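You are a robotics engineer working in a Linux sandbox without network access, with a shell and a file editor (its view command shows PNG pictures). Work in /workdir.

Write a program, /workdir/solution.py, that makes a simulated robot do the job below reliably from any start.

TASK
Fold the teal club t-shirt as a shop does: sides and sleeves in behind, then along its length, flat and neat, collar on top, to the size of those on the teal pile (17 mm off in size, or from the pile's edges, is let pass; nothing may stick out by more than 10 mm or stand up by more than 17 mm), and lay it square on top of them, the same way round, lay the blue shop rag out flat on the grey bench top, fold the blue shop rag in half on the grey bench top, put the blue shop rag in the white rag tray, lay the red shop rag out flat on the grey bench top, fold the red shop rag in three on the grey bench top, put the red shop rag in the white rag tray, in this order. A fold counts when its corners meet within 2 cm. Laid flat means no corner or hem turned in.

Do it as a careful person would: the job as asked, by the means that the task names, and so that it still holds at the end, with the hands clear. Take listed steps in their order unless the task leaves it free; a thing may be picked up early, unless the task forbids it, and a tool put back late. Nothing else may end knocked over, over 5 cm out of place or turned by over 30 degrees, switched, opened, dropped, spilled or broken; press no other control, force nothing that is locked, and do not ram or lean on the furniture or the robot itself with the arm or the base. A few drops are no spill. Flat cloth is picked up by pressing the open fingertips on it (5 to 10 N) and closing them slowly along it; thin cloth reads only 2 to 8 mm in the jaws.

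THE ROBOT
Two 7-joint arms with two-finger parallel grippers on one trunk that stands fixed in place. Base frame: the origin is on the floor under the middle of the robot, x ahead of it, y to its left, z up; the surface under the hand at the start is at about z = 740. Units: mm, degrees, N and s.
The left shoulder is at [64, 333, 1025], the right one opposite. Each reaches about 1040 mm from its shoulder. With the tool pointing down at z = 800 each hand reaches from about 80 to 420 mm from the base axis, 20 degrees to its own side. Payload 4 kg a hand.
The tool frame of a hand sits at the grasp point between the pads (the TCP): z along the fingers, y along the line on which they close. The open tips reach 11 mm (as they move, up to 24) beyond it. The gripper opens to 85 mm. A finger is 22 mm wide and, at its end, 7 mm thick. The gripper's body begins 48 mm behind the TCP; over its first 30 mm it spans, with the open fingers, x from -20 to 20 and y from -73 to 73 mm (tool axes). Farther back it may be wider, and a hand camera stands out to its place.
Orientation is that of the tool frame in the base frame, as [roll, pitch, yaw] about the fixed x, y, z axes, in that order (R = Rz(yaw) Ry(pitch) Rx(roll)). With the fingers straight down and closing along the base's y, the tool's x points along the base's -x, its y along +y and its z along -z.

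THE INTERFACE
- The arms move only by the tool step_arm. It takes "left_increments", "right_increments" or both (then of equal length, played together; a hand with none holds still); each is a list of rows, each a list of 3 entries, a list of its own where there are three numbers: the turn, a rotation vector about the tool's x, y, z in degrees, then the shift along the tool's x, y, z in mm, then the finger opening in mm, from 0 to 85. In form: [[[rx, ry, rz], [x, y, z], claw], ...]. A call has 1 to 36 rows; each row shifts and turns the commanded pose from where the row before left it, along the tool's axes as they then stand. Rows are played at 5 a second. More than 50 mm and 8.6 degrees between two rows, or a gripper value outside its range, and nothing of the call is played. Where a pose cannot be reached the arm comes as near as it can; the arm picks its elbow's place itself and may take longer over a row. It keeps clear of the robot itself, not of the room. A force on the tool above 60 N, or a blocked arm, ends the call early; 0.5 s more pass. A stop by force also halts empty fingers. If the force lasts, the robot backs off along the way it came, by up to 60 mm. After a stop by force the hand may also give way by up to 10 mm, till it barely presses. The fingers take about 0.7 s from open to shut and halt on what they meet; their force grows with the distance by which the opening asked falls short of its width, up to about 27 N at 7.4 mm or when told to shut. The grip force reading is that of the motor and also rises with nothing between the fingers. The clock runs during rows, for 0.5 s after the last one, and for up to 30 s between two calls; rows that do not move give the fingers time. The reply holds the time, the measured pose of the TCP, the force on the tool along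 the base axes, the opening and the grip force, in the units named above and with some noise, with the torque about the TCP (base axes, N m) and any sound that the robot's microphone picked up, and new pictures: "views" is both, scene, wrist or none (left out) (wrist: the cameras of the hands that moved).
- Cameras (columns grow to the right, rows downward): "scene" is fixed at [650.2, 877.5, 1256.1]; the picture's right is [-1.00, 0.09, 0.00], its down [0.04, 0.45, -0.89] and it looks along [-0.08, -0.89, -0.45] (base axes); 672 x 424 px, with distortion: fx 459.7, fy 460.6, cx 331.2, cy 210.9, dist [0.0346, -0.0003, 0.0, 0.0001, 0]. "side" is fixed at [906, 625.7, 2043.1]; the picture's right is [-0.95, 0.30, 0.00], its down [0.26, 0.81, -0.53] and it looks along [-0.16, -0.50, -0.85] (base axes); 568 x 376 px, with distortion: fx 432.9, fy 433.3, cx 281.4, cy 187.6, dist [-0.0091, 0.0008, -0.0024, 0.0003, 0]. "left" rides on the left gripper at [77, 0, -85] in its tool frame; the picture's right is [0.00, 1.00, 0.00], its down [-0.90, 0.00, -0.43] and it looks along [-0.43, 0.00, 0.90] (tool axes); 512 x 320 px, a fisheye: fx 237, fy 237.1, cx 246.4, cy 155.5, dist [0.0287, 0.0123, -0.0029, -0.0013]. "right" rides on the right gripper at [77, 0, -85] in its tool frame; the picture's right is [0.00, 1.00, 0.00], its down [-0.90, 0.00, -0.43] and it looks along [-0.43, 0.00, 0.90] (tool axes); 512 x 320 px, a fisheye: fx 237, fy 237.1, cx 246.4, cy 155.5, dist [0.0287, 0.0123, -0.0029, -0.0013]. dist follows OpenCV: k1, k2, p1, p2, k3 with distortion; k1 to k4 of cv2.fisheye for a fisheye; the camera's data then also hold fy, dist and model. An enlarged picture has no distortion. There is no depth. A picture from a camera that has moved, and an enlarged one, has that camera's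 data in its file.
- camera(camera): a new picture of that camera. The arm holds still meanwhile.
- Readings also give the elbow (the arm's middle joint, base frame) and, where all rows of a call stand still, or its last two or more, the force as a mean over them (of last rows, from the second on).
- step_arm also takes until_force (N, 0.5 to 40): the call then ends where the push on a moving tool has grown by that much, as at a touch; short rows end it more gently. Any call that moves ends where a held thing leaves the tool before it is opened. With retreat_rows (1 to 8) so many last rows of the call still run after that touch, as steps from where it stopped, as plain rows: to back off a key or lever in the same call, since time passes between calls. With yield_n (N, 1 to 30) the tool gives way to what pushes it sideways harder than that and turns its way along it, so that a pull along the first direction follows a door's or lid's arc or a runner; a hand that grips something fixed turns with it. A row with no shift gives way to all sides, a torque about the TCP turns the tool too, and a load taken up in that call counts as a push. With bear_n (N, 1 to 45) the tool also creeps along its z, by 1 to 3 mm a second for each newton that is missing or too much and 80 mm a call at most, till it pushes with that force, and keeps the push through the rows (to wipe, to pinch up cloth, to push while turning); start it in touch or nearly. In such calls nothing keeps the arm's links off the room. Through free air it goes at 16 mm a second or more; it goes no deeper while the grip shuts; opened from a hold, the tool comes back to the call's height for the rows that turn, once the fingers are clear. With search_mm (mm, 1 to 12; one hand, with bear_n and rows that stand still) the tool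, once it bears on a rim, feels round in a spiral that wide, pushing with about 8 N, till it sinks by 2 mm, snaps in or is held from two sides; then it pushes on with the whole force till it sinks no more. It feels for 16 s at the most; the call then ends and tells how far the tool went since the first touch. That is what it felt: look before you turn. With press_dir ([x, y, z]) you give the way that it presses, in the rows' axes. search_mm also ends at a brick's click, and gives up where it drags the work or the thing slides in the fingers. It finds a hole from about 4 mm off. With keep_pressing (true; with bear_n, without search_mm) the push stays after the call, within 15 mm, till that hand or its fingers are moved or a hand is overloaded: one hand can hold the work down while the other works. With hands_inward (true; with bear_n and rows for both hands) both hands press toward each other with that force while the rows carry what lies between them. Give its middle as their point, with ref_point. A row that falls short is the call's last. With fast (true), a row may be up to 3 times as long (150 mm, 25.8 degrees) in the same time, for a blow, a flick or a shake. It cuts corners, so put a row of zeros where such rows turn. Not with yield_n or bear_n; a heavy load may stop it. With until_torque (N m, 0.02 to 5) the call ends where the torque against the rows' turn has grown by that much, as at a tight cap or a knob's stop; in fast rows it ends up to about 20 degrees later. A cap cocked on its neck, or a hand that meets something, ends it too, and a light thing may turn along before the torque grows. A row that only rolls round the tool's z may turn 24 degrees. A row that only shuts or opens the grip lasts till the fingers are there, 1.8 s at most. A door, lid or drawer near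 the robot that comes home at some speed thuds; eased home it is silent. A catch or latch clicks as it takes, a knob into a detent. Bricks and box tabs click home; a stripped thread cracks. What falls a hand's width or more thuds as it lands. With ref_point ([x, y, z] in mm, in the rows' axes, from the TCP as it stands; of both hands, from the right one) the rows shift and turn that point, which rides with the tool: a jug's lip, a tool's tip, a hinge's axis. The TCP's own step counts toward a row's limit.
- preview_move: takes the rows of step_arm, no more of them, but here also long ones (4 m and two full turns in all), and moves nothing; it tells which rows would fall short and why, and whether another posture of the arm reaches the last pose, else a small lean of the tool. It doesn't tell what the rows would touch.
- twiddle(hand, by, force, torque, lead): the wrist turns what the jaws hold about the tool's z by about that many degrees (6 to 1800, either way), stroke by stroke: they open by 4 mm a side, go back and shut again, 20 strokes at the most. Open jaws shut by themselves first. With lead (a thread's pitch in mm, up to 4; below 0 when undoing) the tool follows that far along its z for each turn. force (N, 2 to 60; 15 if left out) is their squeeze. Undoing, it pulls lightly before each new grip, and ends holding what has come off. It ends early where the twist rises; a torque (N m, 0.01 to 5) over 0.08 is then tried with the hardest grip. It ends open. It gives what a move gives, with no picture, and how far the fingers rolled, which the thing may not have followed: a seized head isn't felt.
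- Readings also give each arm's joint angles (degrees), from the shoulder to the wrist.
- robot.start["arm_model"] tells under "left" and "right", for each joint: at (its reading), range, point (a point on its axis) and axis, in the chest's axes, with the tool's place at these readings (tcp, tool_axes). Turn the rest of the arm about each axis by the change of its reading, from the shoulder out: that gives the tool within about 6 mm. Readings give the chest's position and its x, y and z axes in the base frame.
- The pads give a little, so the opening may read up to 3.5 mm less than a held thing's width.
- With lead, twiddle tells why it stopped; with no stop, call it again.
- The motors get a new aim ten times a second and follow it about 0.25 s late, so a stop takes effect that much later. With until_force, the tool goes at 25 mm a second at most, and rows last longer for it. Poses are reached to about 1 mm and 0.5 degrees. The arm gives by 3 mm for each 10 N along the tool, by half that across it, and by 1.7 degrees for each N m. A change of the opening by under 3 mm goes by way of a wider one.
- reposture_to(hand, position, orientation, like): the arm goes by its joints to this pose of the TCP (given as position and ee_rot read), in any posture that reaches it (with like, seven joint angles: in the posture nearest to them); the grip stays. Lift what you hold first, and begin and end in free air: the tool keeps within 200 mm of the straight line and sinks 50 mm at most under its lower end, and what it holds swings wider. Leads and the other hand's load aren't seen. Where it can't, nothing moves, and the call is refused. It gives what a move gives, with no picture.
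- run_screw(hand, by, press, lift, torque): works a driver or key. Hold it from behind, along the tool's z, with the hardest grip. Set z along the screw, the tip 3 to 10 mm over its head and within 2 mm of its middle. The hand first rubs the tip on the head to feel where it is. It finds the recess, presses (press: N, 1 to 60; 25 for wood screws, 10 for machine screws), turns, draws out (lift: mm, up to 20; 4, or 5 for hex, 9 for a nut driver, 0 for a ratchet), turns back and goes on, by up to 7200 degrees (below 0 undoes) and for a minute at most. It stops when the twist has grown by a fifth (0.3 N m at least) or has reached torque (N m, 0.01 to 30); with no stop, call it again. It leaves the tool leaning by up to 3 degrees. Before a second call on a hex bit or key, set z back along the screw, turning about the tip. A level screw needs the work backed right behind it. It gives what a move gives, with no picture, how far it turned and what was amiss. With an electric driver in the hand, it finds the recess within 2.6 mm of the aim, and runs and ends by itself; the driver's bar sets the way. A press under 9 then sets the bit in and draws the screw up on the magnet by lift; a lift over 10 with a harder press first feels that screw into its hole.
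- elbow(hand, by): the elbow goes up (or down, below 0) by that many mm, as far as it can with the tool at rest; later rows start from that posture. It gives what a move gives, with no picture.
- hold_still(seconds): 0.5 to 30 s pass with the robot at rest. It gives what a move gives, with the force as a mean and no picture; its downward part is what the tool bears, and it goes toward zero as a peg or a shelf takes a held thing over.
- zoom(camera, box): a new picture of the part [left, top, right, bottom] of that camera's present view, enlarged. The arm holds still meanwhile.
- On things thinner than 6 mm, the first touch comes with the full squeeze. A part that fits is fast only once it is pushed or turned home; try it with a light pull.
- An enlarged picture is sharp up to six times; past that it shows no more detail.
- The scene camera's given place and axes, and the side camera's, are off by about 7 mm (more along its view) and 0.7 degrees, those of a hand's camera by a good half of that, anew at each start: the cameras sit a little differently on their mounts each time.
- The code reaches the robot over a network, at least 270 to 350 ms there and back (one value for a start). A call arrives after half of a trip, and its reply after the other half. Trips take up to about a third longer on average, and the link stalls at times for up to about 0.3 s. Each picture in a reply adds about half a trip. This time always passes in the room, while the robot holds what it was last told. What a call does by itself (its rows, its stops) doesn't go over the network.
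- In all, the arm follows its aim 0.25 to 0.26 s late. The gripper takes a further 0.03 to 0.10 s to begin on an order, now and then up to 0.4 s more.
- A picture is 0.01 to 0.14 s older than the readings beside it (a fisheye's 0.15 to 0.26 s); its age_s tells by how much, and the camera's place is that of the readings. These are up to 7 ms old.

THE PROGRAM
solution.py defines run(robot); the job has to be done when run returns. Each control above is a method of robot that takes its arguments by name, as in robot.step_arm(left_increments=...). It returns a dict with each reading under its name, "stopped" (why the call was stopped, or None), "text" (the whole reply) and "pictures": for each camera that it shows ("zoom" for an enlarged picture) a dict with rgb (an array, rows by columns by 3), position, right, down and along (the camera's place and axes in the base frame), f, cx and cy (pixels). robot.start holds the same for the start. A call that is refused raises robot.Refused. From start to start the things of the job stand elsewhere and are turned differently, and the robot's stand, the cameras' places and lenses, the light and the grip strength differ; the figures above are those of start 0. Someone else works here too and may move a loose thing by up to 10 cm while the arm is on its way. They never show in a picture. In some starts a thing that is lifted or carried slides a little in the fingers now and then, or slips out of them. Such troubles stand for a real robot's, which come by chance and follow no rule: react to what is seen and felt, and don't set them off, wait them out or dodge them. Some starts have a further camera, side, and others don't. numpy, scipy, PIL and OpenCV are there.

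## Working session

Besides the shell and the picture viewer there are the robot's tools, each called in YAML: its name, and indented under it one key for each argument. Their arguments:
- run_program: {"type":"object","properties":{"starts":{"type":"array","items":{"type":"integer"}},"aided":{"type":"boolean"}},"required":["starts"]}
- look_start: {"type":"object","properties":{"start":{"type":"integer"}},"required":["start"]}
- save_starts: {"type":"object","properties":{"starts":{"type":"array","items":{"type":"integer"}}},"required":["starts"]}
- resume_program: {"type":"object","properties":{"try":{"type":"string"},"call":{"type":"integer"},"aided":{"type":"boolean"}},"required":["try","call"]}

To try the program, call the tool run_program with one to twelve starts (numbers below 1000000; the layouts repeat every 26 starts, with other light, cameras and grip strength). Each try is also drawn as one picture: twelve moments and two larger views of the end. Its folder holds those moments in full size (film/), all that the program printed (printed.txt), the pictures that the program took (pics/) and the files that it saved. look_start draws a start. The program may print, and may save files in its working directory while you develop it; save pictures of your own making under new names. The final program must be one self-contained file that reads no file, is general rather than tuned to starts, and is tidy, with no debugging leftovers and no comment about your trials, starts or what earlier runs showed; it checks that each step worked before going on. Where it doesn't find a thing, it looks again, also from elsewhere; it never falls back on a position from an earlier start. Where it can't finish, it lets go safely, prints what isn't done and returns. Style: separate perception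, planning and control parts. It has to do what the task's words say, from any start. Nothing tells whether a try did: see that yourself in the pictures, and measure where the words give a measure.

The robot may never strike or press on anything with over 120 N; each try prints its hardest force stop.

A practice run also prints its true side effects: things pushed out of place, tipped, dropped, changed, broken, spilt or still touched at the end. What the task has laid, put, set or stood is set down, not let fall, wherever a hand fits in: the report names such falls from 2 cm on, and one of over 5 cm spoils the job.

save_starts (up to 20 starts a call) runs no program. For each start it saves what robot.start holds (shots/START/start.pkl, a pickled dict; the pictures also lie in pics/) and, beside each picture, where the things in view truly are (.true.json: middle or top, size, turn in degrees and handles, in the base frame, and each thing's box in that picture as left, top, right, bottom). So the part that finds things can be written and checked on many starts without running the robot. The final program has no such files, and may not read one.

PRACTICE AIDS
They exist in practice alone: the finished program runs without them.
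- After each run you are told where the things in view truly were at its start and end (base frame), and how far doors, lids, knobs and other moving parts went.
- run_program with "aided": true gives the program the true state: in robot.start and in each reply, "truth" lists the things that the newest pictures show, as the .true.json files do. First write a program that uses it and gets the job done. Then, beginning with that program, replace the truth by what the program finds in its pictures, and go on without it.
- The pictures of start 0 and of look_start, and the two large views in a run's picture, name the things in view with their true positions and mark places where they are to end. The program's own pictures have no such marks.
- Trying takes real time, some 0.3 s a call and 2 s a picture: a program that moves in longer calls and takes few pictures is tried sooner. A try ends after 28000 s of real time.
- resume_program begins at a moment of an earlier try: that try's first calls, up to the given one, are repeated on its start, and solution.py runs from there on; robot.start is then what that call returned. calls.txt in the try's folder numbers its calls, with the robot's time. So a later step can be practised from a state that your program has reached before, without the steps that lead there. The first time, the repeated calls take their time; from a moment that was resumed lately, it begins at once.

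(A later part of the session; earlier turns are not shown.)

```bash
cd /workdir; cat src/j_moves.py src/k_job.py src/z_dev.py; cat exp/rg.py
```

```text
# ======================================================================================
# The job
# ======================================================================================

def outline_points(polygon, step=40.0):
    """Points along a polygon's sides, and a few within."""
    sides = [np.linspace(a, b, 1 + int(length(b - a) / step), endpoint=False) for a, b in zip(polygon, np.roll(polygon, -1, 0))]
    rim = np.concatenate(sides)
    return np.concatenate([rim, (rim[::3] + rim.mean(0)) / 2])


def within_reach(place):
    return np.clip(place, (270, -420), (790, 560))


class Worker:
    """The moves that the job is made of. Each returns the outline in which the cloth should then lie."""

    def __init__(self, robot):
        self.room = Room()
        self.body = Body(robot, self.room)
        self.eyes = Eyes(self.body)
        self.fingers = Fingers(self.body)

    def holds(self, grips, stops):
        return plan_holds(self.body.arms, self.room, grips, stops)

    def move(self, holds, stops, outward):
        self.fingers.pinch(holds, stops)
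        self.fingers.carry(holds, stops, first=True)
        self.fingers.let_go(holds, outward)

    def draw_out(self, cloth, shape, tips, hang, home, bearings):
        """Lifts a cloth by the first of these tips that a hand can take, and lays it down drawn out long."""
        footprint = outline_points(np.array([(0, 30), (0, -30), (-hang / 2, -110), (-hang, -80), (-hang, 80), (-hang / 2, 110)]))

        def bother(places, bearing):
            return 0.3 * np.linalg.norm(places - direction(bearing) * hang / 2 - home, axis=1)

        placings = list(itertools.islice(self.room.placings(cloth, footprint, bearings, bother), 4))
        for tip in tips:
            grips = [Grip(tip, shape.outward(tip), closings=(0, 45, -45, 90), opening=40, depth=32)]
            for end, bearing in placings:
                above = within_reach(end - direction(bearing) * (hang + V['drag1']))
                stops = hang_stops(grips, shape.centre, hang, above[None], 0)
                stops += lay_stops(end[None], bearing, length(end - above), BENCH, 0)
                holds = self.holds(grips, stops)
                if holds:
                    hook('plan', 'draw_out', grips, holds, stops)
                    self.move(holds, stops, [direction(bearing)])
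                    return end + rotated(footprint, bearing), end
        raise NoWay(f"no hand can take the {CLOTHS[cloth]}")

    def lay_out(self, cloth, shape, grips, span, footprint, home, lead=None, wanted=None):
        """Lifts a cloth by two grips, draws it taut and lays it down with the grips ahead.

        The footprint is the cloth as it should lie behind the grips. lead is the way that the
        cloth must go, as it lies now, for the right face to come up; wanted is the best bearing.
        """
        hang, middle = -footprint[:, 0].min(), (footprint.min(0) + footprint.max(0)) / 2
        line = unit(grips[0].edge - grips[1].edge)
        footprint = outline_points(footprint)

        def turn_for(bearing):
            if lead is None:
                return wrap(bearing - heading(left_of(line)), 180)
            return wrap(bearing - heading(left_of(line) * np.sign(left_of(line) @ lead)))

        def bother(places, bearing):
            behind = places - direction(bearing) * (hang + 20)
            askew = abs(wrap(bearing, 180)) * 0.8 if wanted is None else abs(wrap(bearing - wanted)) * 1.5
            return (0.3 * np.linalg.norm(places + rotated(middle, bearing) - home, axis=1) + askew
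                    + 0.6 * np.linalg.norm(behind - within_reach(behind), axis=1)
                    + 0.6 * np.linalg.norm(places - np.clip(places, (300, -300), (680, 330)), axis=1)
                    + 4 * max(abs(turn_for(bearing)) - 100, 0))

        for end, bearing in itertools.islice(self.room.placings(cloth, footprint, range(0, 360, 15), bother), 16):
            turn, way = turn_for(bearing), direction(bearing)
            above = within_reach(end - way * (hang + V['drag2']))
            apart = np.outer((0.5, -0.5), rotated(line, turn))
            first = min(span - 25, length(grips[0].edge - grips[1].edge) + 40)
            rising = hang_stops(grips, shape.centre, hang, above + apart * first, turn)

            def laying(width):
                start = Stop(above + apart * width, rising[-1].heights, turn)
                return [start] + lay_stops(end + apart * width, bearing, length(end - above), BENCH, turn)

            holds = self.holds(grips, rising + laying(span))
            if holds:
                hook('plan', 'lay_out', grips, holds, rising + laying(span))
                self.fingers.pinch(holds, rising + laying(span))
                self.fingers.carry(holds, rising, first=True)
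                width = self.fingers.stretch(holds, span + 70) - V['slack']
                hook('span', span, width)
                self.fingers.carry(holds, laying(width))
                self.fingers.let_go(holds, [unit(way + V['splay'] * side) for side in 2 * apart])
                return end + rotated(footprint, bearing)
        raise NoWay(f"the hands cannot lay the {CLOTHS[cloth]} out")

    def fold(self, grips, goals, floor):
        """Turns the flap with these grips over, so that its edge comes to lie at the goals."""
        stops = fold_stops(grips, goals, floor)
        holds = self.holds(grips, stops)
        if not holds:
            raise NoWay("the hands cannot make the fold")
        hook('plan', 'fold', grips, holds, stops)
        self.move(holds, stops, [unit(goal - grip.edge) for grip, goal in zip(grips, goals)])

    def transfer(self, choices, floor):
        """Carries a folded cloth in the first of these ways (grips, its box, the box to fill, flip) that the arms allow."""
        for grips, packet, goal, flip in choices:
            stops = transfer_stops(grips, packet, goal, flip, floor)
            holds = self.holds(grips, stops)
            if holds:
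                hook('plan', 'transfer', grips, holds, stops)
                V.update(V['T'])
                self.move(holds, stops, [goal.axis] * len(grips))
                return goal
        raise NoWay("the hands cannot carry the cloth there")


def farthest_tips(shape, place, count=4):
    """The outline's tips that lie farthest from a place, well apart from each other."""
    tips = []
    for point in shape.rim[np.argsort(-np.linalg.norm(shape.rim - place, axis=1))]:
        if len(tips) < count and all(length(point - tip) > 70 for tip in tips):
            tips.append(point)
    return tips


def two_ends(shape):
    first = farthest_tips(shape, shape.centre, 1)[0]
    second = farthest_tips(shape, first, 1)[0]
    return farthest_tips(shape, second, 1)[0], second


def hem_pairs(shape, last_held):
    """Square corners, each with the end of a long straight side that leads away from it; the likeliest hems first."""
    pairs = []
    for corner, angle in shape.corners(112):
        ends = [shape.side_end(corner, sense) for sense in (1, -1)]
        spans = [length(end - corner) for end in ends]
        square = abs(abs(wrap(heading(ends[0] - corner) - heading(ends[1] - corner))) - 90)
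        far = 0 if last_held is None else length(corner - last_held)
        for end, span in zip(ends, spans):
            if 135 < span < RAG_SIDE + 15 and square < 22:
                pairs.append((2 * square + abs(angle - 90) - 0.3 * min(span, 220) - 0.3 * min(*spans, 120) - 0.5 * far, corner, end))
    return [pair[1:] for pair in sorted(pairs, key=lambda pair: pair[0])]


def corner_grip(shape, lie, corner, outward, **options):
    way = lie.way(corner, outward)
    return Grip(shape.tip(lie.at(corner), way, 35), way, **options)


def edge_grip(shape, lie, point, outward, **options):
    way = lie.way(point, outward)
    return Grip(shape.edge(lie.at(point), way, 35), way, **options)


def is_free(shape, lie, point):
    """Whether a point of the pattern's outline shows where it should, clear of the other layer."""
    return lie.clearance(point) > 12 and abs(shape.inside(lie.at(point))) < 28


def shoulder(across):
    half = np.array(SHIRT_HALF[3:6], float)
    return np.array([np.interp(abs(across), half[:, 1], half[:, 0]), across])


class Job(Worker):
    HOME = np.array([520.0, 20.0])

    def open_shirt(self, shape, last_held):
        """One move toward having the shirt flat, face down and with its collar to the robot."""
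        flat, creased = shape.fit(SHIRT)
        lie = creased if creased.score > flat.score + 0.035 else flat
        hook('fit', shape, lie, flat, creased)
        shoulders = [shoulder(V['U']), shoulder(-V['U'])]
        hems = [np.array([431.0, 157.0]), np.array([431.0, -157.0])]
        if lie.score > 0.82:
            for pair, ahead in ((shoulders, -1), (hems, 1)):
                if all(is_free(shape, lie, p) for p in pair) and lie.over(pair[0]) == lie.over(pair[1]):
                    face_up = shape.printed == (lie.over(pair[0]) == lie.over((150, 0)))
                    lead = lie.way(pair[0], (ahead, 0)) * (-1 if face_up else 1)
                    if ahead < 0:
                        grips = [edge_grip(shape, lie, p, (-1, 0.45 * np.sign(p[1])), closings=V['closings']) for p in pair]
                    else:
                        grips = [corner_grip(shape, lie, p, (1, np.sign(p[1])), closings=V['closings']) for p in pair]
                    footprint = (SHIRT * (1, 1.08) - (pair[0][0], 0)) * ahead
                    try:
                        return self.lay_out("teal", shape, grips, 2 * pair[0][1] - 10, footprint, self.HOME - (50, -20), lead,
                                            180 * (V['far'] != (ahead < 0))), None
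                    except NoWay:
                        continue
        ends = two_ends(shape)
        span = length(ends[0] - ends[1])
        if span > 465 and last_held is not None:
            grips = [Grip(tip, shape.outward(tip), closings=(0, 45, -45, 90), opening=40, depth=32) for tip in ends]
            footprint = np.array([(0, 265), (0, -265), (-300, -150), (-300, 150)], float)
            return self.lay_out("teal", shape, grips, span - 10, footprint, self.HOME), None
        tips = farthest_tips(shape, shape.centre if last_held is None else last_held)
        return self.draw_out("teal", shape, tips, 520, self.HOME + (60, 0), (90, 270, 75, 105, 255, 285))

    def open_rag(self, cloth, shape, last_held):
        """One move toward having a rag flat."""
        flat, creased = shape.fit(RAG)
        lie = creased if creased.score > flat.score + 0.03 else flat
        hook('fit', shape, lie, flat, creased)
        footprint = RAG - (RAG_SIDE / 2, 0)
        home = self.HOME - (50, 0)
        choices = []
        if lie.score > 0.88 and shape.area > 48000:
            pairs = [pair for pair in zip(RAG, np.roll(RAG, 1, 0)) if all(is_free(shape, lie, p) for p in pair)]
            pairs.sort(key=lambda pair: 0.4 * abs(wrap(heading(lie.at(pair[0]) - lie.at(pair[1])) - 90, 180))
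                       + 5 * max(abs(shape.inside(lie.at(p))) for p in pair))
            choices += [[corner_grip(shape, lie, p, p, closings=V['closings']) for p in pair] for pair in pairs]
        if last_held is not None or shape.area > 45000:
            choices += [[Grip(place, shape.outward(place), closings=(0, 45, -45), opening=40, depth=32) for place in pair]
                        for pair in hem_pairs(shape, last_held)]
        for grips in choices[:3]:
            try:
                span = length(grips[0].edge - grips[1].edge) - 25
                return self.lay_out(cloth, shape, grips, span, footprint, home), None
            except NoWay:
                continue
        tips = farthest_tips(shape, shape.centre if last_held is None else last_held)
        return self.draw_out(cloth, shape, tips, 385, self.HOME + (20, 0), (90, 270, 75, 105, 255, 285, 60, 120, 240, 300))

    def fold_rag(self, shape, box, share, floor):
        """Folds the edge that a box's axis points to back by a share of the box's length."""
        half, grips, goals = box.size / 2, [], []
        for across in (half[1] - V['corner'], V['corner'] - half[1]):
            edge = shape.edge(box.at(half[0], across), box.axis, 25)
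            far = shape.edge(box.at(-half[0], across), -box.axis, 25)
            grips.append(Grip(edge, box.axis))
            goals.append(edge + share * (far - edge))
        self.fold(grips, goals, floor)

    def into_tray(self, shape, box, floor):
        tray, choices = self.eyes.tray(), []
        grips = [Grip(shape.edge(box.at(box.size[0] / 2, across), box.axis, 25), box.axis, **V['G'])
                 for across in (V['tw'], -V['tw'])]
        for way in (left_of(tray.axis), -left_of(tray.axis)):
            for flip in (False, True):
                choices.append((grips, box, Box(tray.centre - 5 * way, way, box.size), flip))
        choices.sort(key=lambda c: abs(wrap(heading(c[2].axis) - heading(box.axis) + 180 * c[3])) - 20 * c[2].axis[0] * V['away'])
        return self.transfer(choices, floor)

    def fold_side(self, shape, lie, side, crease, outward):
        """Folds one side of the shirt, with its sleeve, in over the line through crease."""
        grips = [Grip(shape.edge(lie.spread((down, side * across)), outward, 50), outward, closings=(0, 25, -25))
                 for down, across in ((V['cuff'], 231), (415, 157))]
        goals = [grip.edge - 2 * ((grip.edge - crease) @ outward + V['bulge']) * outward for grip in grips]
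        self.fold(grips, goals, BENCH + V['sfloor'])

    def fold_hem(self, shape, strip):
        """Folds the hem of the strip, whose axis points to the collar, up toward the collar."""
        top = strip.local(shape.rim)[:, 0].max()
        grips = [Grip(shape.edge(strip.at(-strip.size[0] / 2, across), -strip.axis, 30), -strip.axis, **V['H'])
                 for across in (V['hw'], -V['hw'])]
        crease = strip.at(top - V['L'], 0)
        goals = [grip.edge + 2 * ((crease - grip.edge) @ strip.axis - V['hbulge']) * strip.axis for grip in grips]
        self.fold(grips, goals, BENCH + V['hfloor'])

    def onto_pile(self, shape, packet):
        pile = self.eyes.pile()
        grips = [Grip(shape.edge(packet.at(packet.size[0] / 2, across), packet.axis, 25), packet.axis, **V['P'])
                 for across in V['pw']]
        return self.transfer([(chosen, packet, Box(pile.centre, -pile.axis, packet.size), True)
                              for chosen in (grips, [Grip(packet.at(packet.size[0] / 2, 0), packet.axis, **V['P'])])], PILE_TOP + 2)

    def clear_pile(self):
        """Takes any rag that lies on the pile or against it out of the way."""
        for cloth in ("blue", "red"):
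            for _ in range(3):
                shape = self.room.cloths.get(cloth)
                if shape and self.room.pile.distance(shape.rim).min() > 45:
                    break
                shape = self.eyes.look(cloth)
                tips = [tip for tip in farthest_tips(shape, self.room.pile.centre) if self.room.pile.distance(tip) > 45]
                expected, _ = self.draw_out(cloth, shape, tips, 330, np.array([800.0, self.room.left - 200]), range(0, 360, 30))
                self.eyes.look(cloth, expected)


import pickle,traceback,os
np.set_printoptions(precision=1,suppress=True,linewidth=170)
V=dict(w=36,depth=28,inset=9,slip=4,lean=0,flean=0,tlean=0,low=3,tlow=4,wipe=30,rise=1,wrel=20,taut=1.5,slack=14,splay=0.5,drag1=140,drag2=70,drag3=8,U=165,closings=(0,45,-45),snap=False,
 press=7,upress=7,more=1.1,film=False,pw=36,tw=36,tin=28,arc=((0.15, 0.42, 0), (0.5, 0.8, 0), (0.78, 0.66, 0.5), (0.94, 0.33, 1), (1.0, 0.0, 1)),corner=14,trw=105,away=1,cuff=136,bulge=3,sfloor=2,hw=72,L=225,hbulge=6,hfloor=8,G={},H={},P={},T={},W=185,far=False)
NAMES=dict(teal='teal club t-shirt',blue='blue shop rag',red='red shop rag')
LOG=open('log.txt','w');D=dict(n=0,k=0)
def log(*a): print(*a,file=LOG,flush=True)
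class Spy:
    def __init__(s,r): s.r=r;s.start=r.start;s.Refused=r.Refused;s.n=0;s.t=0;s.truth={}
    def __getattr__(s,name):
        def f(**k):
            t=time.time();rep=getattr(s.r,name)(**k);s.n+=1;s.t=rep.get('t') or s.t
            for th in rep.get('truth') or []: s.truth[th['name']+('_top' if 'top' in th else '')]=th
            hs=[h for h in HANDS if h+'_increments' in k or k.get('hand')==h]
            odd=[l[:150] for l in rep['text'].split('\n') if ':' not in l[:24] and 'allow a turn' not in l and name not in('camera','zoom')]
            log('  #%d'%s.n,name,len(k.get(hs[0]+'_increments',[])) if hs else k.get('camera'),{a:b for a,b in k.items() if a in('bear_n','until_force','fast')} or '','t',rep.get('t') or '',*['%s %s F%s w%s g%s'%(h[0],np.round(rep[h+'_position']).astype(int),np.array(rep[h+'_force']),rep[h+'_width'],rep[h+'_gripper_force']) for h in hs if h+'_position' in rep],*odd)
            return rep
        return f
def shown(s):
    c=s.colours;g=c[...,0]-(c[...,1]+c[...,2])/3+4.9
    return np.ascontiguousarray((np.clip(np.exp(np.stack([g+c[...,2],g,g+c[...,1]],-1))-3,0,255)*(s.merit>0)[...,None]).astype(np.uint8))
DG=Grid((200,-450),(900,650),1.25)
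def poly(P,col=(0,255,255),closed=True): cv2.polylines(D['im'],[(DG.index(np.array(P))[:,::-1]*8).astype(np.int32)],closed,col,1,cv2.LINE_AA,3)
def text(t,row=0): cv2.putText(D['im'],t,(8,60+26*row),0,0.8,(255,255,255),2)
def save(): cv2.imwrite('o%02d.jpg'%D['n'],D['im'],[cv2.IMWRITE_JPEG_QUALITY,92])
def SCENE(J):
    if 'scene' not in D: D['scene']=J.body.robot.camera(camera='scene')['pictures']['scene']
    return D['scene']
def survey(J,key=None):
    f='/workdir/out/survey_%s.pkl'%key
    if key and os.path.exists(f):
        d=pickle.load(open(f,'rb'));E=J.eyes;E.mounts,E.colours=d['m'],d['c'];E.sample=E.view('left',d['p']);R=J.room;R.left,R.right=d['lr'];R.pile,R.tray=Box(*d['pile']),Box(*d['tray']);return
    J.eyes.survey();R=J.room
    if key: pickle.dump(dict(m=J.eyes.mounts,c=J.eyes.colours,p=J.body.picture('left'),lr=(R.left,R.right),pile=(R.pile.centre,R.pile.axis,R.pile.size),tray=(R.tray.centre,R.tray.axis,R.tray.size)),open(f,'wb'))
def hook(kind,*a):
    J=D['J'];R=D['R']
    if kind=='look':
        cloth,shape,views=a;D['n']+=1;D['im']=shown(Sight(DG,shape.sight.z,views));t=R.truth.get(NAMES[cloth])
        log('LOOK',D['n'],cloth,'t',R.t,'area %.0f'%shape.area,'views',len(views),*([t['own_corners'],t.get('neck'),'open',t['lies_open'],'top',t['top_z']] if t else []))
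        if t: text('top %d open %.2f'%(t['top_z']-740,t['lies_open']),1)
        for b in (J.room.pile,J.room.tray): poly(b.outline(),(200,200,200))
        s=shape.sight;pickle.dump(dict(cloth=cloth,corner=s.grid.corner,z=s.z,colours=cv2.imencode('.jpg',shown(s),[cv2.IMWRITE_JPEG_QUALITY,96])[1],mask=np.packbits(shape.mask),shape=s.grid.shape,truth=t),open('s%02d.pkl'%D['n'],'wb'))
        save()
    elif kind=='fit':
        shape,lie,flat,creased=a;log('FIT flat %.3f creased %.3f'%(flat.score,creased.score),shape.printed)
        text('%.2f %.2f'%(flat.score,creased.score))
        if lie.score>0.8:
            P=lie.spread(lie.pattern);poly(P)
            if lie.creased: poly(lie.mirror(P),(255,0,255))
        save()
    elif kind=='box':
        log('BOX',a[0].centre,'%.1f'%heading(a[0].axis),a[0].size,*a[1:]);poly(a[0].outline());text('%d x %d'%tuple(a[0].size));save()
    elif kind=='plan':
        name,grips,holds,stops=a
        log('PLAN',name,'#%d'%R.n,*['%s %s %s -> %s %s'%(h.hand[0],h.grip.edge.round(),h.pinch[3:].round(),stops[-1].places[h.index].round(),h.pose(stops[-1])[3:].round()) for h in holds]);text(name,2)
        P=np.array([(*h.grip.edge,740) for h in holds]+[(*stops[-1].places[h.index],740) for h in holds]);D['focus']=np.vstack([P+(50,0,0),P-(50,0,0),P+(0,0,140)])
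        for h in holds:
            t=h.pinch[:3]+tool_axes(h.pinch)@fingertips(h.grip.opening);c=direction(h.pinch[3]+90);col=(0,255,0) if h.hand=='left' else (0,120,255)
            for sg in(1,-1): poly(Box(t[:2]+sg*c*(h.grip.opening/2+3.5),c,(7,22)).outline(),col)
            poly([s.places[h.index] for s in stops[-3:]],col,False)
        save()
    elif kind in('hover','pinched','laid','released','film'):
        if V['film'] and kind!='hover':
            P=D['focus'];c=SCENE(J);q=(P-c['position'])@np.array([c['right'],c['down'],c['along']]).T;px=q[:,:2]/q[:,2:]*c['f']+(c['cx'],c['cy'])
            lo,hi=np.clip(px.min(0),0,(600,380)),np.clip(px.max(0),30,(671,423));im=J.body.robot.zoom(camera='scene',box=[int(v) for v in(*lo,*hi)])['pictures']['zoom']['rgb'][...,::-1]
            im=cv2.resize(im,(480,int(480*im.shape[0]/im.shape[1])),interpolation=cv2.INTER_AREA);cv2.putText(im,'%d %s'%(D['n'],kind),(2,30),0,0.5,(0,255,255));D['f']=D.get('f',0)+1;cv2.imwrite('f%02d.jpg'%D['f'],im)
        if V['snap'] and kind!='hover':
            h=a[0][0].hand;p=J.body.picture(h);D['k']+=1;im=p['rgb'][90:290,146:346,::-1].copy();cv2.putText(im,'%d %s'%(D['n'],kind),(2,12),0,0.4,(0,255,255));cv2.imwrite('w%02d.jpg'%D['k'],im)
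    else: log(kind.upper(),*a)
def closeup(place,label,half=45,z=BENCH+3):
    J=D['J'];hand='left' if place[1]>0 else 'right';arm=J.body.arms[hand];yaw=J.body.pose(hand)[3]
    pose=arm.posed((*place,z+75),yaw);pose[:2]-=(tool_axes(pose)@(45,0,0))[:2]
    if length(J.body.pose(hand)[:3]-pose[:3])<130: J.body.go({hand:[pose]},openings={hand:85})
    else: J.body.travel({hand:pose},{hand:85})
    g=Grid.around([place],half,half/150);v=J.eyes.closer(hand,J.eyes.sample.from_pose(J.body.pose(hand)),Box(place,(1,0),(2*half,2*half)).outline(),z)
    im=np.clip(v.top(g,z)[0][...,::-1]*1.3,0,255).astype(np.uint8).copy();cv2.putText(im,label,(2,30),0,0.5,(0,255,255));D['k']+=1;cv2.imwrite('w%02d.jpg'%D['k'],im)
def run(robot):
    D['start']=STARTS.get(tuple(int(v) for v in robot.start['pictures'].get('scene',{'position':[0,0]})['position'][:2]))
    D['R']=Spy(robot);log('KEYS',list(robot.start),os.getcwd(),time.time())
    if 'arm_model' not in robot.start or 'left_position' not in robot.start:
        r=robot.hold_still(seconds=0.5);D['R'].start={'chest position':[0.1,-0.1,1024.8],**robot.start,**r,'arm_model':MODEL};D['t0']=r['t']
    D['J']=Job(D['R'])
    try: main(D['J'],D['start'])
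    except Exception: log(traceback.format_exc());print(traceback.format_exc()[-200:])

def see(J,c,exp=None,hint=(1,0),z=BENCH+3):
    shape=J.eyes.look(c,exp,z);box=shape.box(hint);hook('box',box);return shape,box
def ridge(shape,box,at,slide):
    n=left_of(box.axis)
    return [Grip(shape.edge(box.at(at,s*box.size[1]/2),s*n,25)-s*n*V['rin'],box.axis,box.axis,V['rw'],V['rw']/2,10,-slide*box.axis*V['rw']/2) for s in(1,-1)]
def half(J,shape,box):
    G=ridge(shape,box,0,0);held=np.array([g.held for g in G]);hang=136-V['rw']/2;a=box.axis;ln=np.tile(-V['rlean']*a,(2,1))
    st=[Stop(held,BENCH+hang*0.6,pace=25),Stop(held,BENCH+hang+20,pace=25),Stop(held+a*(0.3*hang),BENCH+hang*0.92,pace=15),Stop(held+a*(0.8*hang+V['rdrag']*0.7),BENCH+hang*0.35,pace=15,lean=ln),Stop(held+a*(hang+V['rdrag']),BENCH+V['rlow'],pace=15,lean=ln)]
    H=J.holds(G,st);hook('plan','half',G,H,st);J.move(H,st,[a,a])
def zed(J,shape,box):
    G=ridge(shape,box,box.size[0]/6,1)
    J.fold(G,[g.spot-box.axis*(box.size[0]*2/3-V['zb']) for g in G],BENCH+V['zf'])
def carry(J,shape,box,kind):
    tray=J.room.tray;n=left_of(box.axis);E=[(shape.edge(box.at(box.size[0]/2,s*V['cs']),box.axis,25),s) for s in(1,-1)]
    G=[Grip.along(e,box.axis,-s*n) if kind=='along' else Grip.across(e,box.axis) for e,s in E];flip=kind!='along'
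    way=left_of(tray.axis);way=way*np.sign(way@box.axis)*(-1 if flip else 1);goal=Box(tray.centre,way,box.size)
    st=transfer_stops(G,box,goal,flip,BENCH+4);H=J.holds(G,st);hook('plan','transfer',G,H,st);J.fingers.pinch(H,st);J.fingers.carry(H,st,first=True)
    if flip: J.fingers.let_go(H,[way,way])
    else: J.fingers.spread(H,st[-1])
    return goal
V.update(rin=11,rw=40,rlean=30,rdrag=25,rlow=4,zb=8,zf=4,cs=108,wipe=20,flean=30)
```

```bash
cd /workdir; cat src/b_kin.py src/d_cam.py
```

```text
# ======================================================================================
# Kinematics
# ======================================================================================
# A pose is [x, y, z, yaw, lean_x, lean_y]: the TCP's place, the turn about the fingers
# (not wrapped, so that it also tells which way round the wrist goes) and the angle by
# which the fingers lean away from straight down, as a vector along the bench.

FINGERS_DOWN = np.diag([-1.0, 1.0, -1.0])
CAMERA_ON_TOOL = np.array([77.0, 0.0, -85.0])
CAMERA_AXES = np.array([[0.0, 1.0, 0.0], [-0.902, 0.0, -0.432], [-0.432, 0.0, 0.902]])
HAND_BALLS = np.array([(0, 0, -240), (0, 0, -170), (0, 0, -110), (0, 0, -65), CAMERA_ON_TOOL,
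                       (0, 45, -55), (0, -45, -55), (0, 0, -15), (0, 0, 22)], float)
BALL_RADII = np.array([52, 52, 52, 65, 55, 50, 50, 55, 50, 48, 48, 42, 28, 22, 22, 26, 18], float)
ROW_TURN = 7.9


def turn_matrix(axis, radians):
    x, y, z = axis
    c, s = math.cos(radians), math.sin(radians)
    k = 1 - c
    return np.array([[c + x * x * k, x * y * k - z * s, x * z * k + y * s],
                     [y * x * k + z * s, c + y * y * k, y * z * k - x * s],
                     [z * x * k - y * s, z * y * k + x * s, c + z * z * k]])


def lean_matrix(lean):
    size = math.hypot(lean[0], lean[1])
    if size < 1e-6:
        return np.eye(3)
    return turn_matrix((lean[1] / size, -lean[0] / size, 0.0), math.radians(size))


def tool_axes(pose):
    return lean_matrix(pose[4:6]) @ turn_matrix((0, 0, 1), math.radians(pose[3])) @ FINGERS_DOWN


def tool_at(place, yaw, lean=(0.0, 0.0), point=(0.0, 0.0, 0.0)):
    """The pose that puts a point of the tool at a place."""
    pose = np.array([*place, yaw, *lean], float)
    pose[:3] -= tool_axes(pose) @ point
    return pose


def shifted(pose, xy=(0.0, 0.0), up=0.0):
    return pose + (*xy, up, 0.0, 0.0, 0.0)


def turn_vector(matrix):
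    axis = 0.5 * np.array([matrix[2, 1] - matrix[1, 2], matrix[0, 2] - matrix[2, 0],
                           matrix[1, 0] - matrix[0, 1]])
    sine = length(axis)
    return axis if sine < 1e-9 else axis * math.atan2(sine, (np.trace(matrix) - 1) / 2) / sine


def fingertips(opening=0.0):
    """The point between the fingertips; they swing on arcs, so it depends on the opening."""
    return np.array([0.0, 0.0, 24.0 - 57.0 + math.sqrt(57.0 ** 2 - (opening / 2 - 5.0) ** 2)])


class Arm:
    """The joints of one arm."""

    def __init__(self, model, chest):
        self.at = np.array(model["at"], float)
        self.low, self.high = np.array(model["range"], float).T
        self.points = np.array(model["point"], float) + chest
        self.axes = np.array([unit(a) for a in model["axis"]])
        self.tcp = np.array(model["tcp"], float) + chest
        self.tool = Rotation.from_matrix(np.array(model["tool_axes"], float).T).as_matrix()
        self.shoulder = np.array([*self.points[0, :2], self.points[1, 2]])
        self.upper = length(self.points[3] - self.shoulder)
        self.fore = length(self.points[5] - self.points[3])
        self.hand = length(self.tcp - self.points[5])
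        self.roll_sense = np.sign(self.axes[6] @ self.tool[:, 2])
        self.base_sense = np.sign(self.axes[0, 2])

    def forward(self, joints):
        """The tool's place and axes, and each joint's point and axis."""
        turn, shift = np.eye(3), np.zeros(3)
        points, axes = np.empty((7, 3)), np.empty((7, 3))
        for i in range(7):
            points[i] = turn @ self.points[i] + shift
            axes[i] = turn @ self.axes[i]
            turn = turn @ turn_matrix(self.axes[i], math.radians(joints[i] - self.at[i]))
            shift = points[i] - turn @ self.points[i]
        return turn @ self.tcp + shift, turn @ self.tool, points, axes

    def solve(self, joints, pose, rounds=8, like=None):
        """The nearest joint angles for a pose, or None. With like, they are drawn toward these."""
        goal = tool_axes(pose)
        joints = np.array(joints, float)
        for done in range(rounds):
            tcp, tool, points, axes = self.forward(joints)
            miss = np.concatenate([(pose[:3] - tcp) / 1000, 0.3 * turn_vector(goal @ tool.T)])
            drawing = like is not None and done < rounds - 6
            if length(miss) < 7e-4 and not drawing:
                return joints
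            lever = tcp - points
            swing = axes[:, [1, 2, 0]] * lever[:, [2, 0, 1]] - axes[:, [2, 0, 1]] * lever[:, [1, 2, 0]]
            jacobian = np.vstack([swing.T / 1000, 0.3 * axes.T])
            wish = 0.4 * np.radians(like - joints) if drawing else np.zeros(7)
            free = np.ones(7)
            for _ in range(3):
                used = jacobian * free
                step = wish * free + used.T @ np.linalg.solve(
                    used @ used.T + 2e-5 * np.eye(6), miss - used @ wish)
                stuck = ((joints >= self.high - 2) & (step > 0)) | ((joints <= self.low + 2) & (step < 0))
                if not stuck.any():
                    break
                free[stuck] = 0
            step = np.degrees(step)
            joints = np.clip(joints + step * min(1.0, 15 / max(np.abs(step).max(), 1e-9)),
                             self.low + 2, self.high - 2)
        return None

    def upright(self, pose):
        """The arm's bearing and its three bends for a pose, with the elbow straight up."""
        fingers = tool_axes(pose)[:, 2]
        wrist = pose[:3] - self.hand * fingers - self.shoulder
        out, span = math.hypot(wrist[0], wrist[1]), length(wrist)
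        reach = min(span, self.upper + self.fore - 1)
        at_shoulder = math.acos(np.clip((self.upper ** 2 + reach ** 2 - self.fore ** 2) / (2 * self.upper * reach), -1, 1))
        at_elbow = math.acos(np.clip((reach ** 2 - self.upper ** 2 - self.fore ** 2) / (2 * self.upper * self.fore), -1, 1))
        dip = math.atan2(out, wrist[2]) - at_shoulder
        forearm = np.array([*(math.sin(dip + at_elbow) * unit(wrist[:2])), math.cos(dip + at_elbow)])
        bend = math.acos(np.clip(forearm @ fingers, -1, 1))
        return heading(wrist), math.degrees(dip), math.degrees(at_elbow), math.degrees(bend), span

    def natural(self, pose, swivel=0.0):
        """Joint angles for a pose with the elbow up (or swung aside by about swivel), or None."""
        bearing, dip, elbow, bend, _ = self.upright(pose)
        roll = self.roll_sense * (180 + bearing - pose[3])
        like = np.array([self.base_sense * bearing + swivel / 2, max(dip, 10), swivel, elbow, -swivel / 2, bend, roll])
        joints = self.solve(np.clip(like, self.low + 5, self.high - 5), pose, rounds=22, like=like)
        return joints if joints is not None and abs(joints[6] - roll) < 150 else None

    def at_ease(self, pose):
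        """Whether a pose leaves the joints some play."""
        _, _, _, bend, span = self.upright(pose)
        return bend < 104 and 262 < span < self.upper + self.fore - 25

    def posed(self, place, yaw, lean=(0.0, 0.0), point=(0.0, 0.0, 0.0)):
        """The pose that puts a point of the tool at a place, leaning as nearly so as the arm allows."""
        outward = unit(np.asarray(place[:2]) - self.shoulder[:2])
        for more in sorted(range(-45, 91, 3), key=abs):
            pose = tool_at(place, yaw, np.add(lean, more * outward), point)
            if self.at_ease(pose):
                break
        return pose

    def mid_yaw(self, xy):
        """The yaw at which the last joint stands in the middle of its range."""
        return 180 + heading(np.asarray(xy[:2]) - self.shoulder[:2])

    def yaws(self, xy, yaw, period=180.0):
        """Of the yaws that are alike, those that the last joint allows; the easiest first."""
        middle = self.mid_yaw(xy)
        nearest = wrap(yaw - middle, period)
        return [middle + off for off in (nearest, nearest - math.copysign(period, nearest)) if abs(off) < 160]

    def pose_of(self, place, angles, joints):
        axes = Rotation.from_euler("xyz", angles, degrees=True).as_matrix()
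        fingers = axes[:, 2]
        lean = math.degrees(math.acos(np.clip(-fingers[2], -1, 1))) * unit(fingers[:2])
        yaw = heading((lean_matrix(lean).T @ axes @ FINGERS_DOWN)[:, 0])
        expected = self.mid_yaw(place - self.hand * fingers) - self.roll_sense * joints[6]
        return tool_at(place, expected + wrap(yaw - expected), lean)

    def balls(self, joints):
        """The centres of balls that cover the arm; the last one is at the fingertips."""
        tcp, tool, points, _ = self.forward(joints)
        upper = self.shoulder + np.outer((0.3, 0.55, 0.8), points[3] - self.shoulder)
        fore = points[3] + np.outer((0, 0.25, 0.5, 0.75, 1), points[5] - points[3])
        return np.vstack([upper, fore, tcp + HAND_BALLS @ tool.T])

    def trace(self, joints, poses):
        """The joint angles at the last of these poses and the balls at each; None if one is out of reach."""
        balls = []
        for pose in poses:
            joints = self.solve(joints, pose)
            if joints is None or np.abs(joints[[0, 2]]).max() > 125:
                return None
            balls.append(self.balls(joints))
        return joints, np.array(balls)

    def sweep(self, first, last):
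        """The balls on the way from one posture to another by the joints."""
        return np.array([self.balls(joints) for joints in np.linspace(first, last, 12)])


def in_step(starts, ways, pace):
    """Cuts the ways of one or both hands into rows that keep step with each other."""
    rows = {h: [] for h in ways}
    last = dict(starts)
    for i, step in enumerate(np.broadcast_to(pace, len(next(iter(ways.values()))))):
        changes = {h: ways[h][i] - last[h] for h in ways}
        count = max(math.ceil(max(length(c[:3]) / step, length(c[3:]) / ROW_TURN, 1) - 1e-6) for c in changes.values())
        for h in ways:
            rows[h] += [last[h] + changes[h] * k / count for k in range(1, count + 1)]
            last[h] = ways[h][i]
    return rows


def arms_apart(first, second):
    """The least gap between two arms along their rows of balls."""
    gaps = np.linalg.norm(first[..., :, None, :] - second[..., None, :, :], axis=-1)
    return (gaps - BALL_RADII[:, None] - BALL_RADII).min() - 14


# ======================================================================================
# Perception: cameras
# ======================================================================================

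class Grid:
    """A top view of part of the bench: rows run toward the robot, columns to its right."""

    def __init__(self, low, high, cell):
        self.cell = cell
        self.corner = np.array(high, float)
        self.shape = tuple(int(v) for v in np.ceil((self.corner - np.asarray(low)) / cell))

    @classmethod
    def around(cls, points, margin, cell):
        points = np.reshape(points, (-1, 2))
        return cls(points.min(0) - margin, points.max(0) + margin, cell)

    def places(self):
        return self.corner - self.cell * np.stack(np.indices(self.shape), -1)

    def place(self, cells):
        return self.corner - self.cell * np.asarray(cells, float)

    def index(self, places):
        return (self.corner - np.asarray(places, float)) / self.cell

    def points(self, mask):
        return self.place(np.argwhere(mask))

    def read(self, image, places):
        cells = np.moveaxis(self.index(places), -1, 0)
        return ndimage.map_coordinates(image, cells, order=1, mode="nearest")

    def fill(self, polygon):
        mask = np.zeros(self.shape, np.uint8)
        cv2.fillPoly(mask, [np.round(self.index(polygon)[:, ::-1] * 8).astype(np.int32)], 1, shift=3)
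        return mask > 0


class View:
    """A picture of a hand's camera; mount corrects the camera's turn (radians) and place."""

    FINGER = np.array([[x, y, z] for x in (-12, 12) for y, z in ((40, 11), (51, 11), (39, -25), (80, -25), (80, -70))])
    PALM = np.array([[x, y, z] for x in (-22, 30) for y in (-80, 80) for z in (-44, -80)])

    def __init__(self, picture, mount=np.zeros(6), bench_colour=(0.0, 0.0)):
        self.rgb, self.bench_colour = picture["rgb"], bench_colour
        self.given_axes = np.array([picture["right"], picture["down"], picture["along"]], float)
        self.given_place = np.array(picture["position"], float)
        self.focal = np.array([picture["f"], picture.get("fy", picture["f"])], float)
        self.middle = np.array([picture["cx"], picture["cy"]], float)
        self.bend = np.array(picture["dist"], float) if picture.get("model") == "fisheye" else None
        self.clear = self.clear_of_fingers()
        self.correct(mount)

    def from_pose(self, pose):
        """The view that the camera will have at a pose of its hand."""
        view, axes = copy.copy(self), tool_axes(pose)
        view.axes, view.place = CAMERA_AXES @ axes.T, pose[:3] + axes @ CAMERA_ON_TOOL
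        return view

    def correct(self, mount):
        self.axes = Rotation.from_rotvec(mount[:3]).as_matrix() @ self.given_axes
        self.place = self.given_place + mount[3:] @ self.given_axes

    def pixels(self, rays):
        across = np.hypot(rays[..., 0], rays[..., 1]) + 1e-9
        angle = np.arctan2(across, rays[..., 2])
        if self.bend is None:
            radius = np.tan(np.minimum(angle, 1.3))
        else:
            radius = angle * np.polyval([*self.bend[::-1], 1], np.minimum(angle, 1.3) ** 2)
        return rays[..., :2] * (radius / across)[..., None] * self.focal + self.middle

    def rays(self, places, z):
        """The lines of sight to places at a height, in the camera's axes."""
        places = np.asarray(places, float)
        return (np.concatenate([places, np.full(places.shape[:-1] + (1,), z)], -1) - self.place) @ self.axes.T

    def project(self, places, z):
        return self.pixels(self.rays(places, z))

    def meet(self, rays, z):
        """Where lines of sight meet a height."""
        rays = rays @ self.axes
        return self.place[:2] + rays[..., :2] * (z - self.place[2]) / rays[..., 2:]

    def clear_of_fingers(self):
        """The pixels that the open fingers do not hide."""
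        mask = np.ones(self.rgb.shape[:2], np.uint8)
        for part in (self.FINGER, self.FINGER * (1, -1, 1), self.PALM):
            rays = (part - CAMERA_ON_TOOL) @ CAMERA_AXES.T
            outline = np.concatenate([a + (rays - a) * t for a in rays for t in (0, 0.25, 0.5)])
            spots = np.clip(self.pixels(outline), -4000, 4000).astype(np.int32)
            cv2.fillConvexPoly(mask, cv2.convexHull(spots), 0)
        return mask

    def sees(self, places, z):
        rays = self.rays(places, z)
        spots = np.moveaxis(self.pixels(rays)[..., ::-1], -1, 0)
        return (ndimage.map_coordinates(self.clear, spots, order=0) > 0) & (
            rays[..., 2] > 0.52 * np.linalg.norm(rays, axis=-1))

    def top(self, grid, z):
        """The picture as seen from straight above, and where it holds anything."""
        places = grid.places()
        spots = self.project(places, z).astype(np.float32)
        return cv2.remap(self.rgb, spots, None, cv2.INTER_CUBIC, borderMode=cv2.BORDER_REPLICATE), self.sees(places, z)


def log_colours(image, blur=0.8):
    """Brightness, redness and blueness, on scales on which the light only adds an offset."""
    red, green, blue = np.moveaxis(np.log(cv2.GaussianBlur(image.astype(np.float32), (0, 0), blur) + 3), -1, 0)
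    return np.stack([(red + green + blue) / 3, red - green, blue - green], -1)


def grain_matches(first, second, grid, reach):
    """Pairs of places at which two top views show the same patch of the bench's grain."""
    (a, a_good), (b, b_good) = first, second
    half, pairs = 18, []
    both = cv2.erode((a_good & b_good).astype(np.uint8), np.ones((2 * half + 1,) * 2), borderValue=0)
    edge = half + reach
    for row in range(edge, grid.shape[0] - edge, half):
        for column in range(edge, grid.shape[1] - edge, half):
            if not both[row, column]:
                continue
            score = cv2.matchTemplate(b[row - edge:row + edge + 1, column - edge:column + edge + 1],
                                      a[row - half:row + half + 1, column - half:column + half + 1],
                                      cv2.TM_CCOEFF_NORMED)
            i, k = np.unravel_index(score.argmax(), score.shape)
            if score[i, k] > 0.5 and 0 < i < 2 * reach and 0 < k < 2 * reach:
                fine = [(s[0] - s[2]) / (2 * (s[0] - 2 * s[1] + s[2]) - 1e-9)
                        for s in (score[i - 1:i + 2, k], score[i, k - 1:k + 2])]
                pairs.append([(row, column), (row + i - reach + fine[0], column + k - reach + fine[1])])
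    return grid.place(np.reshape(pairs, (-1, 2, 2)))


def bench_grain(view, grid):
    image, seen = view.top(grid, BENCH)
    colours = log_colours(image)
    usual = np.median(colours[seen], axis=0)
    good = seen & (np.abs(colours - usual) < (0.45, 0.07, 0.07)).all(-1)
    grain = colours[..., 0] - cv2.GaussianBlur(colours[..., 0], (0, 0), 5)
    return np.clip(grain, -0.06, 0.06), cv2.morphologyEx(good.astype(np.uint8), cv2.MORPH_CLOSE, np.ones((3, 3))) > 0


def calibrate(shots):
    """The mounts of the hands' cameras that make these pictures agree on the bench's grain."""
    grid = Grid((220, -500), (960, 560), 2.0)
    views = [View(picture) for _, picture in shots]
    doubt = np.array(2 * ([0.007] * 3 + [3.0] * 3))

    def apply(errors):
        mounts = dict(zip(HANDS, (errors * doubt).reshape(2, 6)))
        for (hand, _), view in zip(shots, views):
            view.correct(mounts[hand])
        return mounts

    def misses(errors):
        apply(errors)
        return np.concatenate([(a.meet(ra, BENCH) - b.meet(rb, BENCH)).ravel() for a, ra, b, rb in links] + [errors])

    errors = np.zeros(12)
    for reach in (10, 3):
        apply(errors)
        grains = [bench_grain(view, grid) for view in views]
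        links = []
        for i, k in itertools.combinations(range(len(views)), 2):
            pairs = grain_matches(grains[i], grains[k], grid, reach)
            links.append((views[i], views[i].rays(pairs[:, 0], BENCH), views[k], views[k].rays(pairs[:, 1], BENCH)))
        errors = least_squares(misses, errors, loss="soft_l1").x
    return apply(errors)
```

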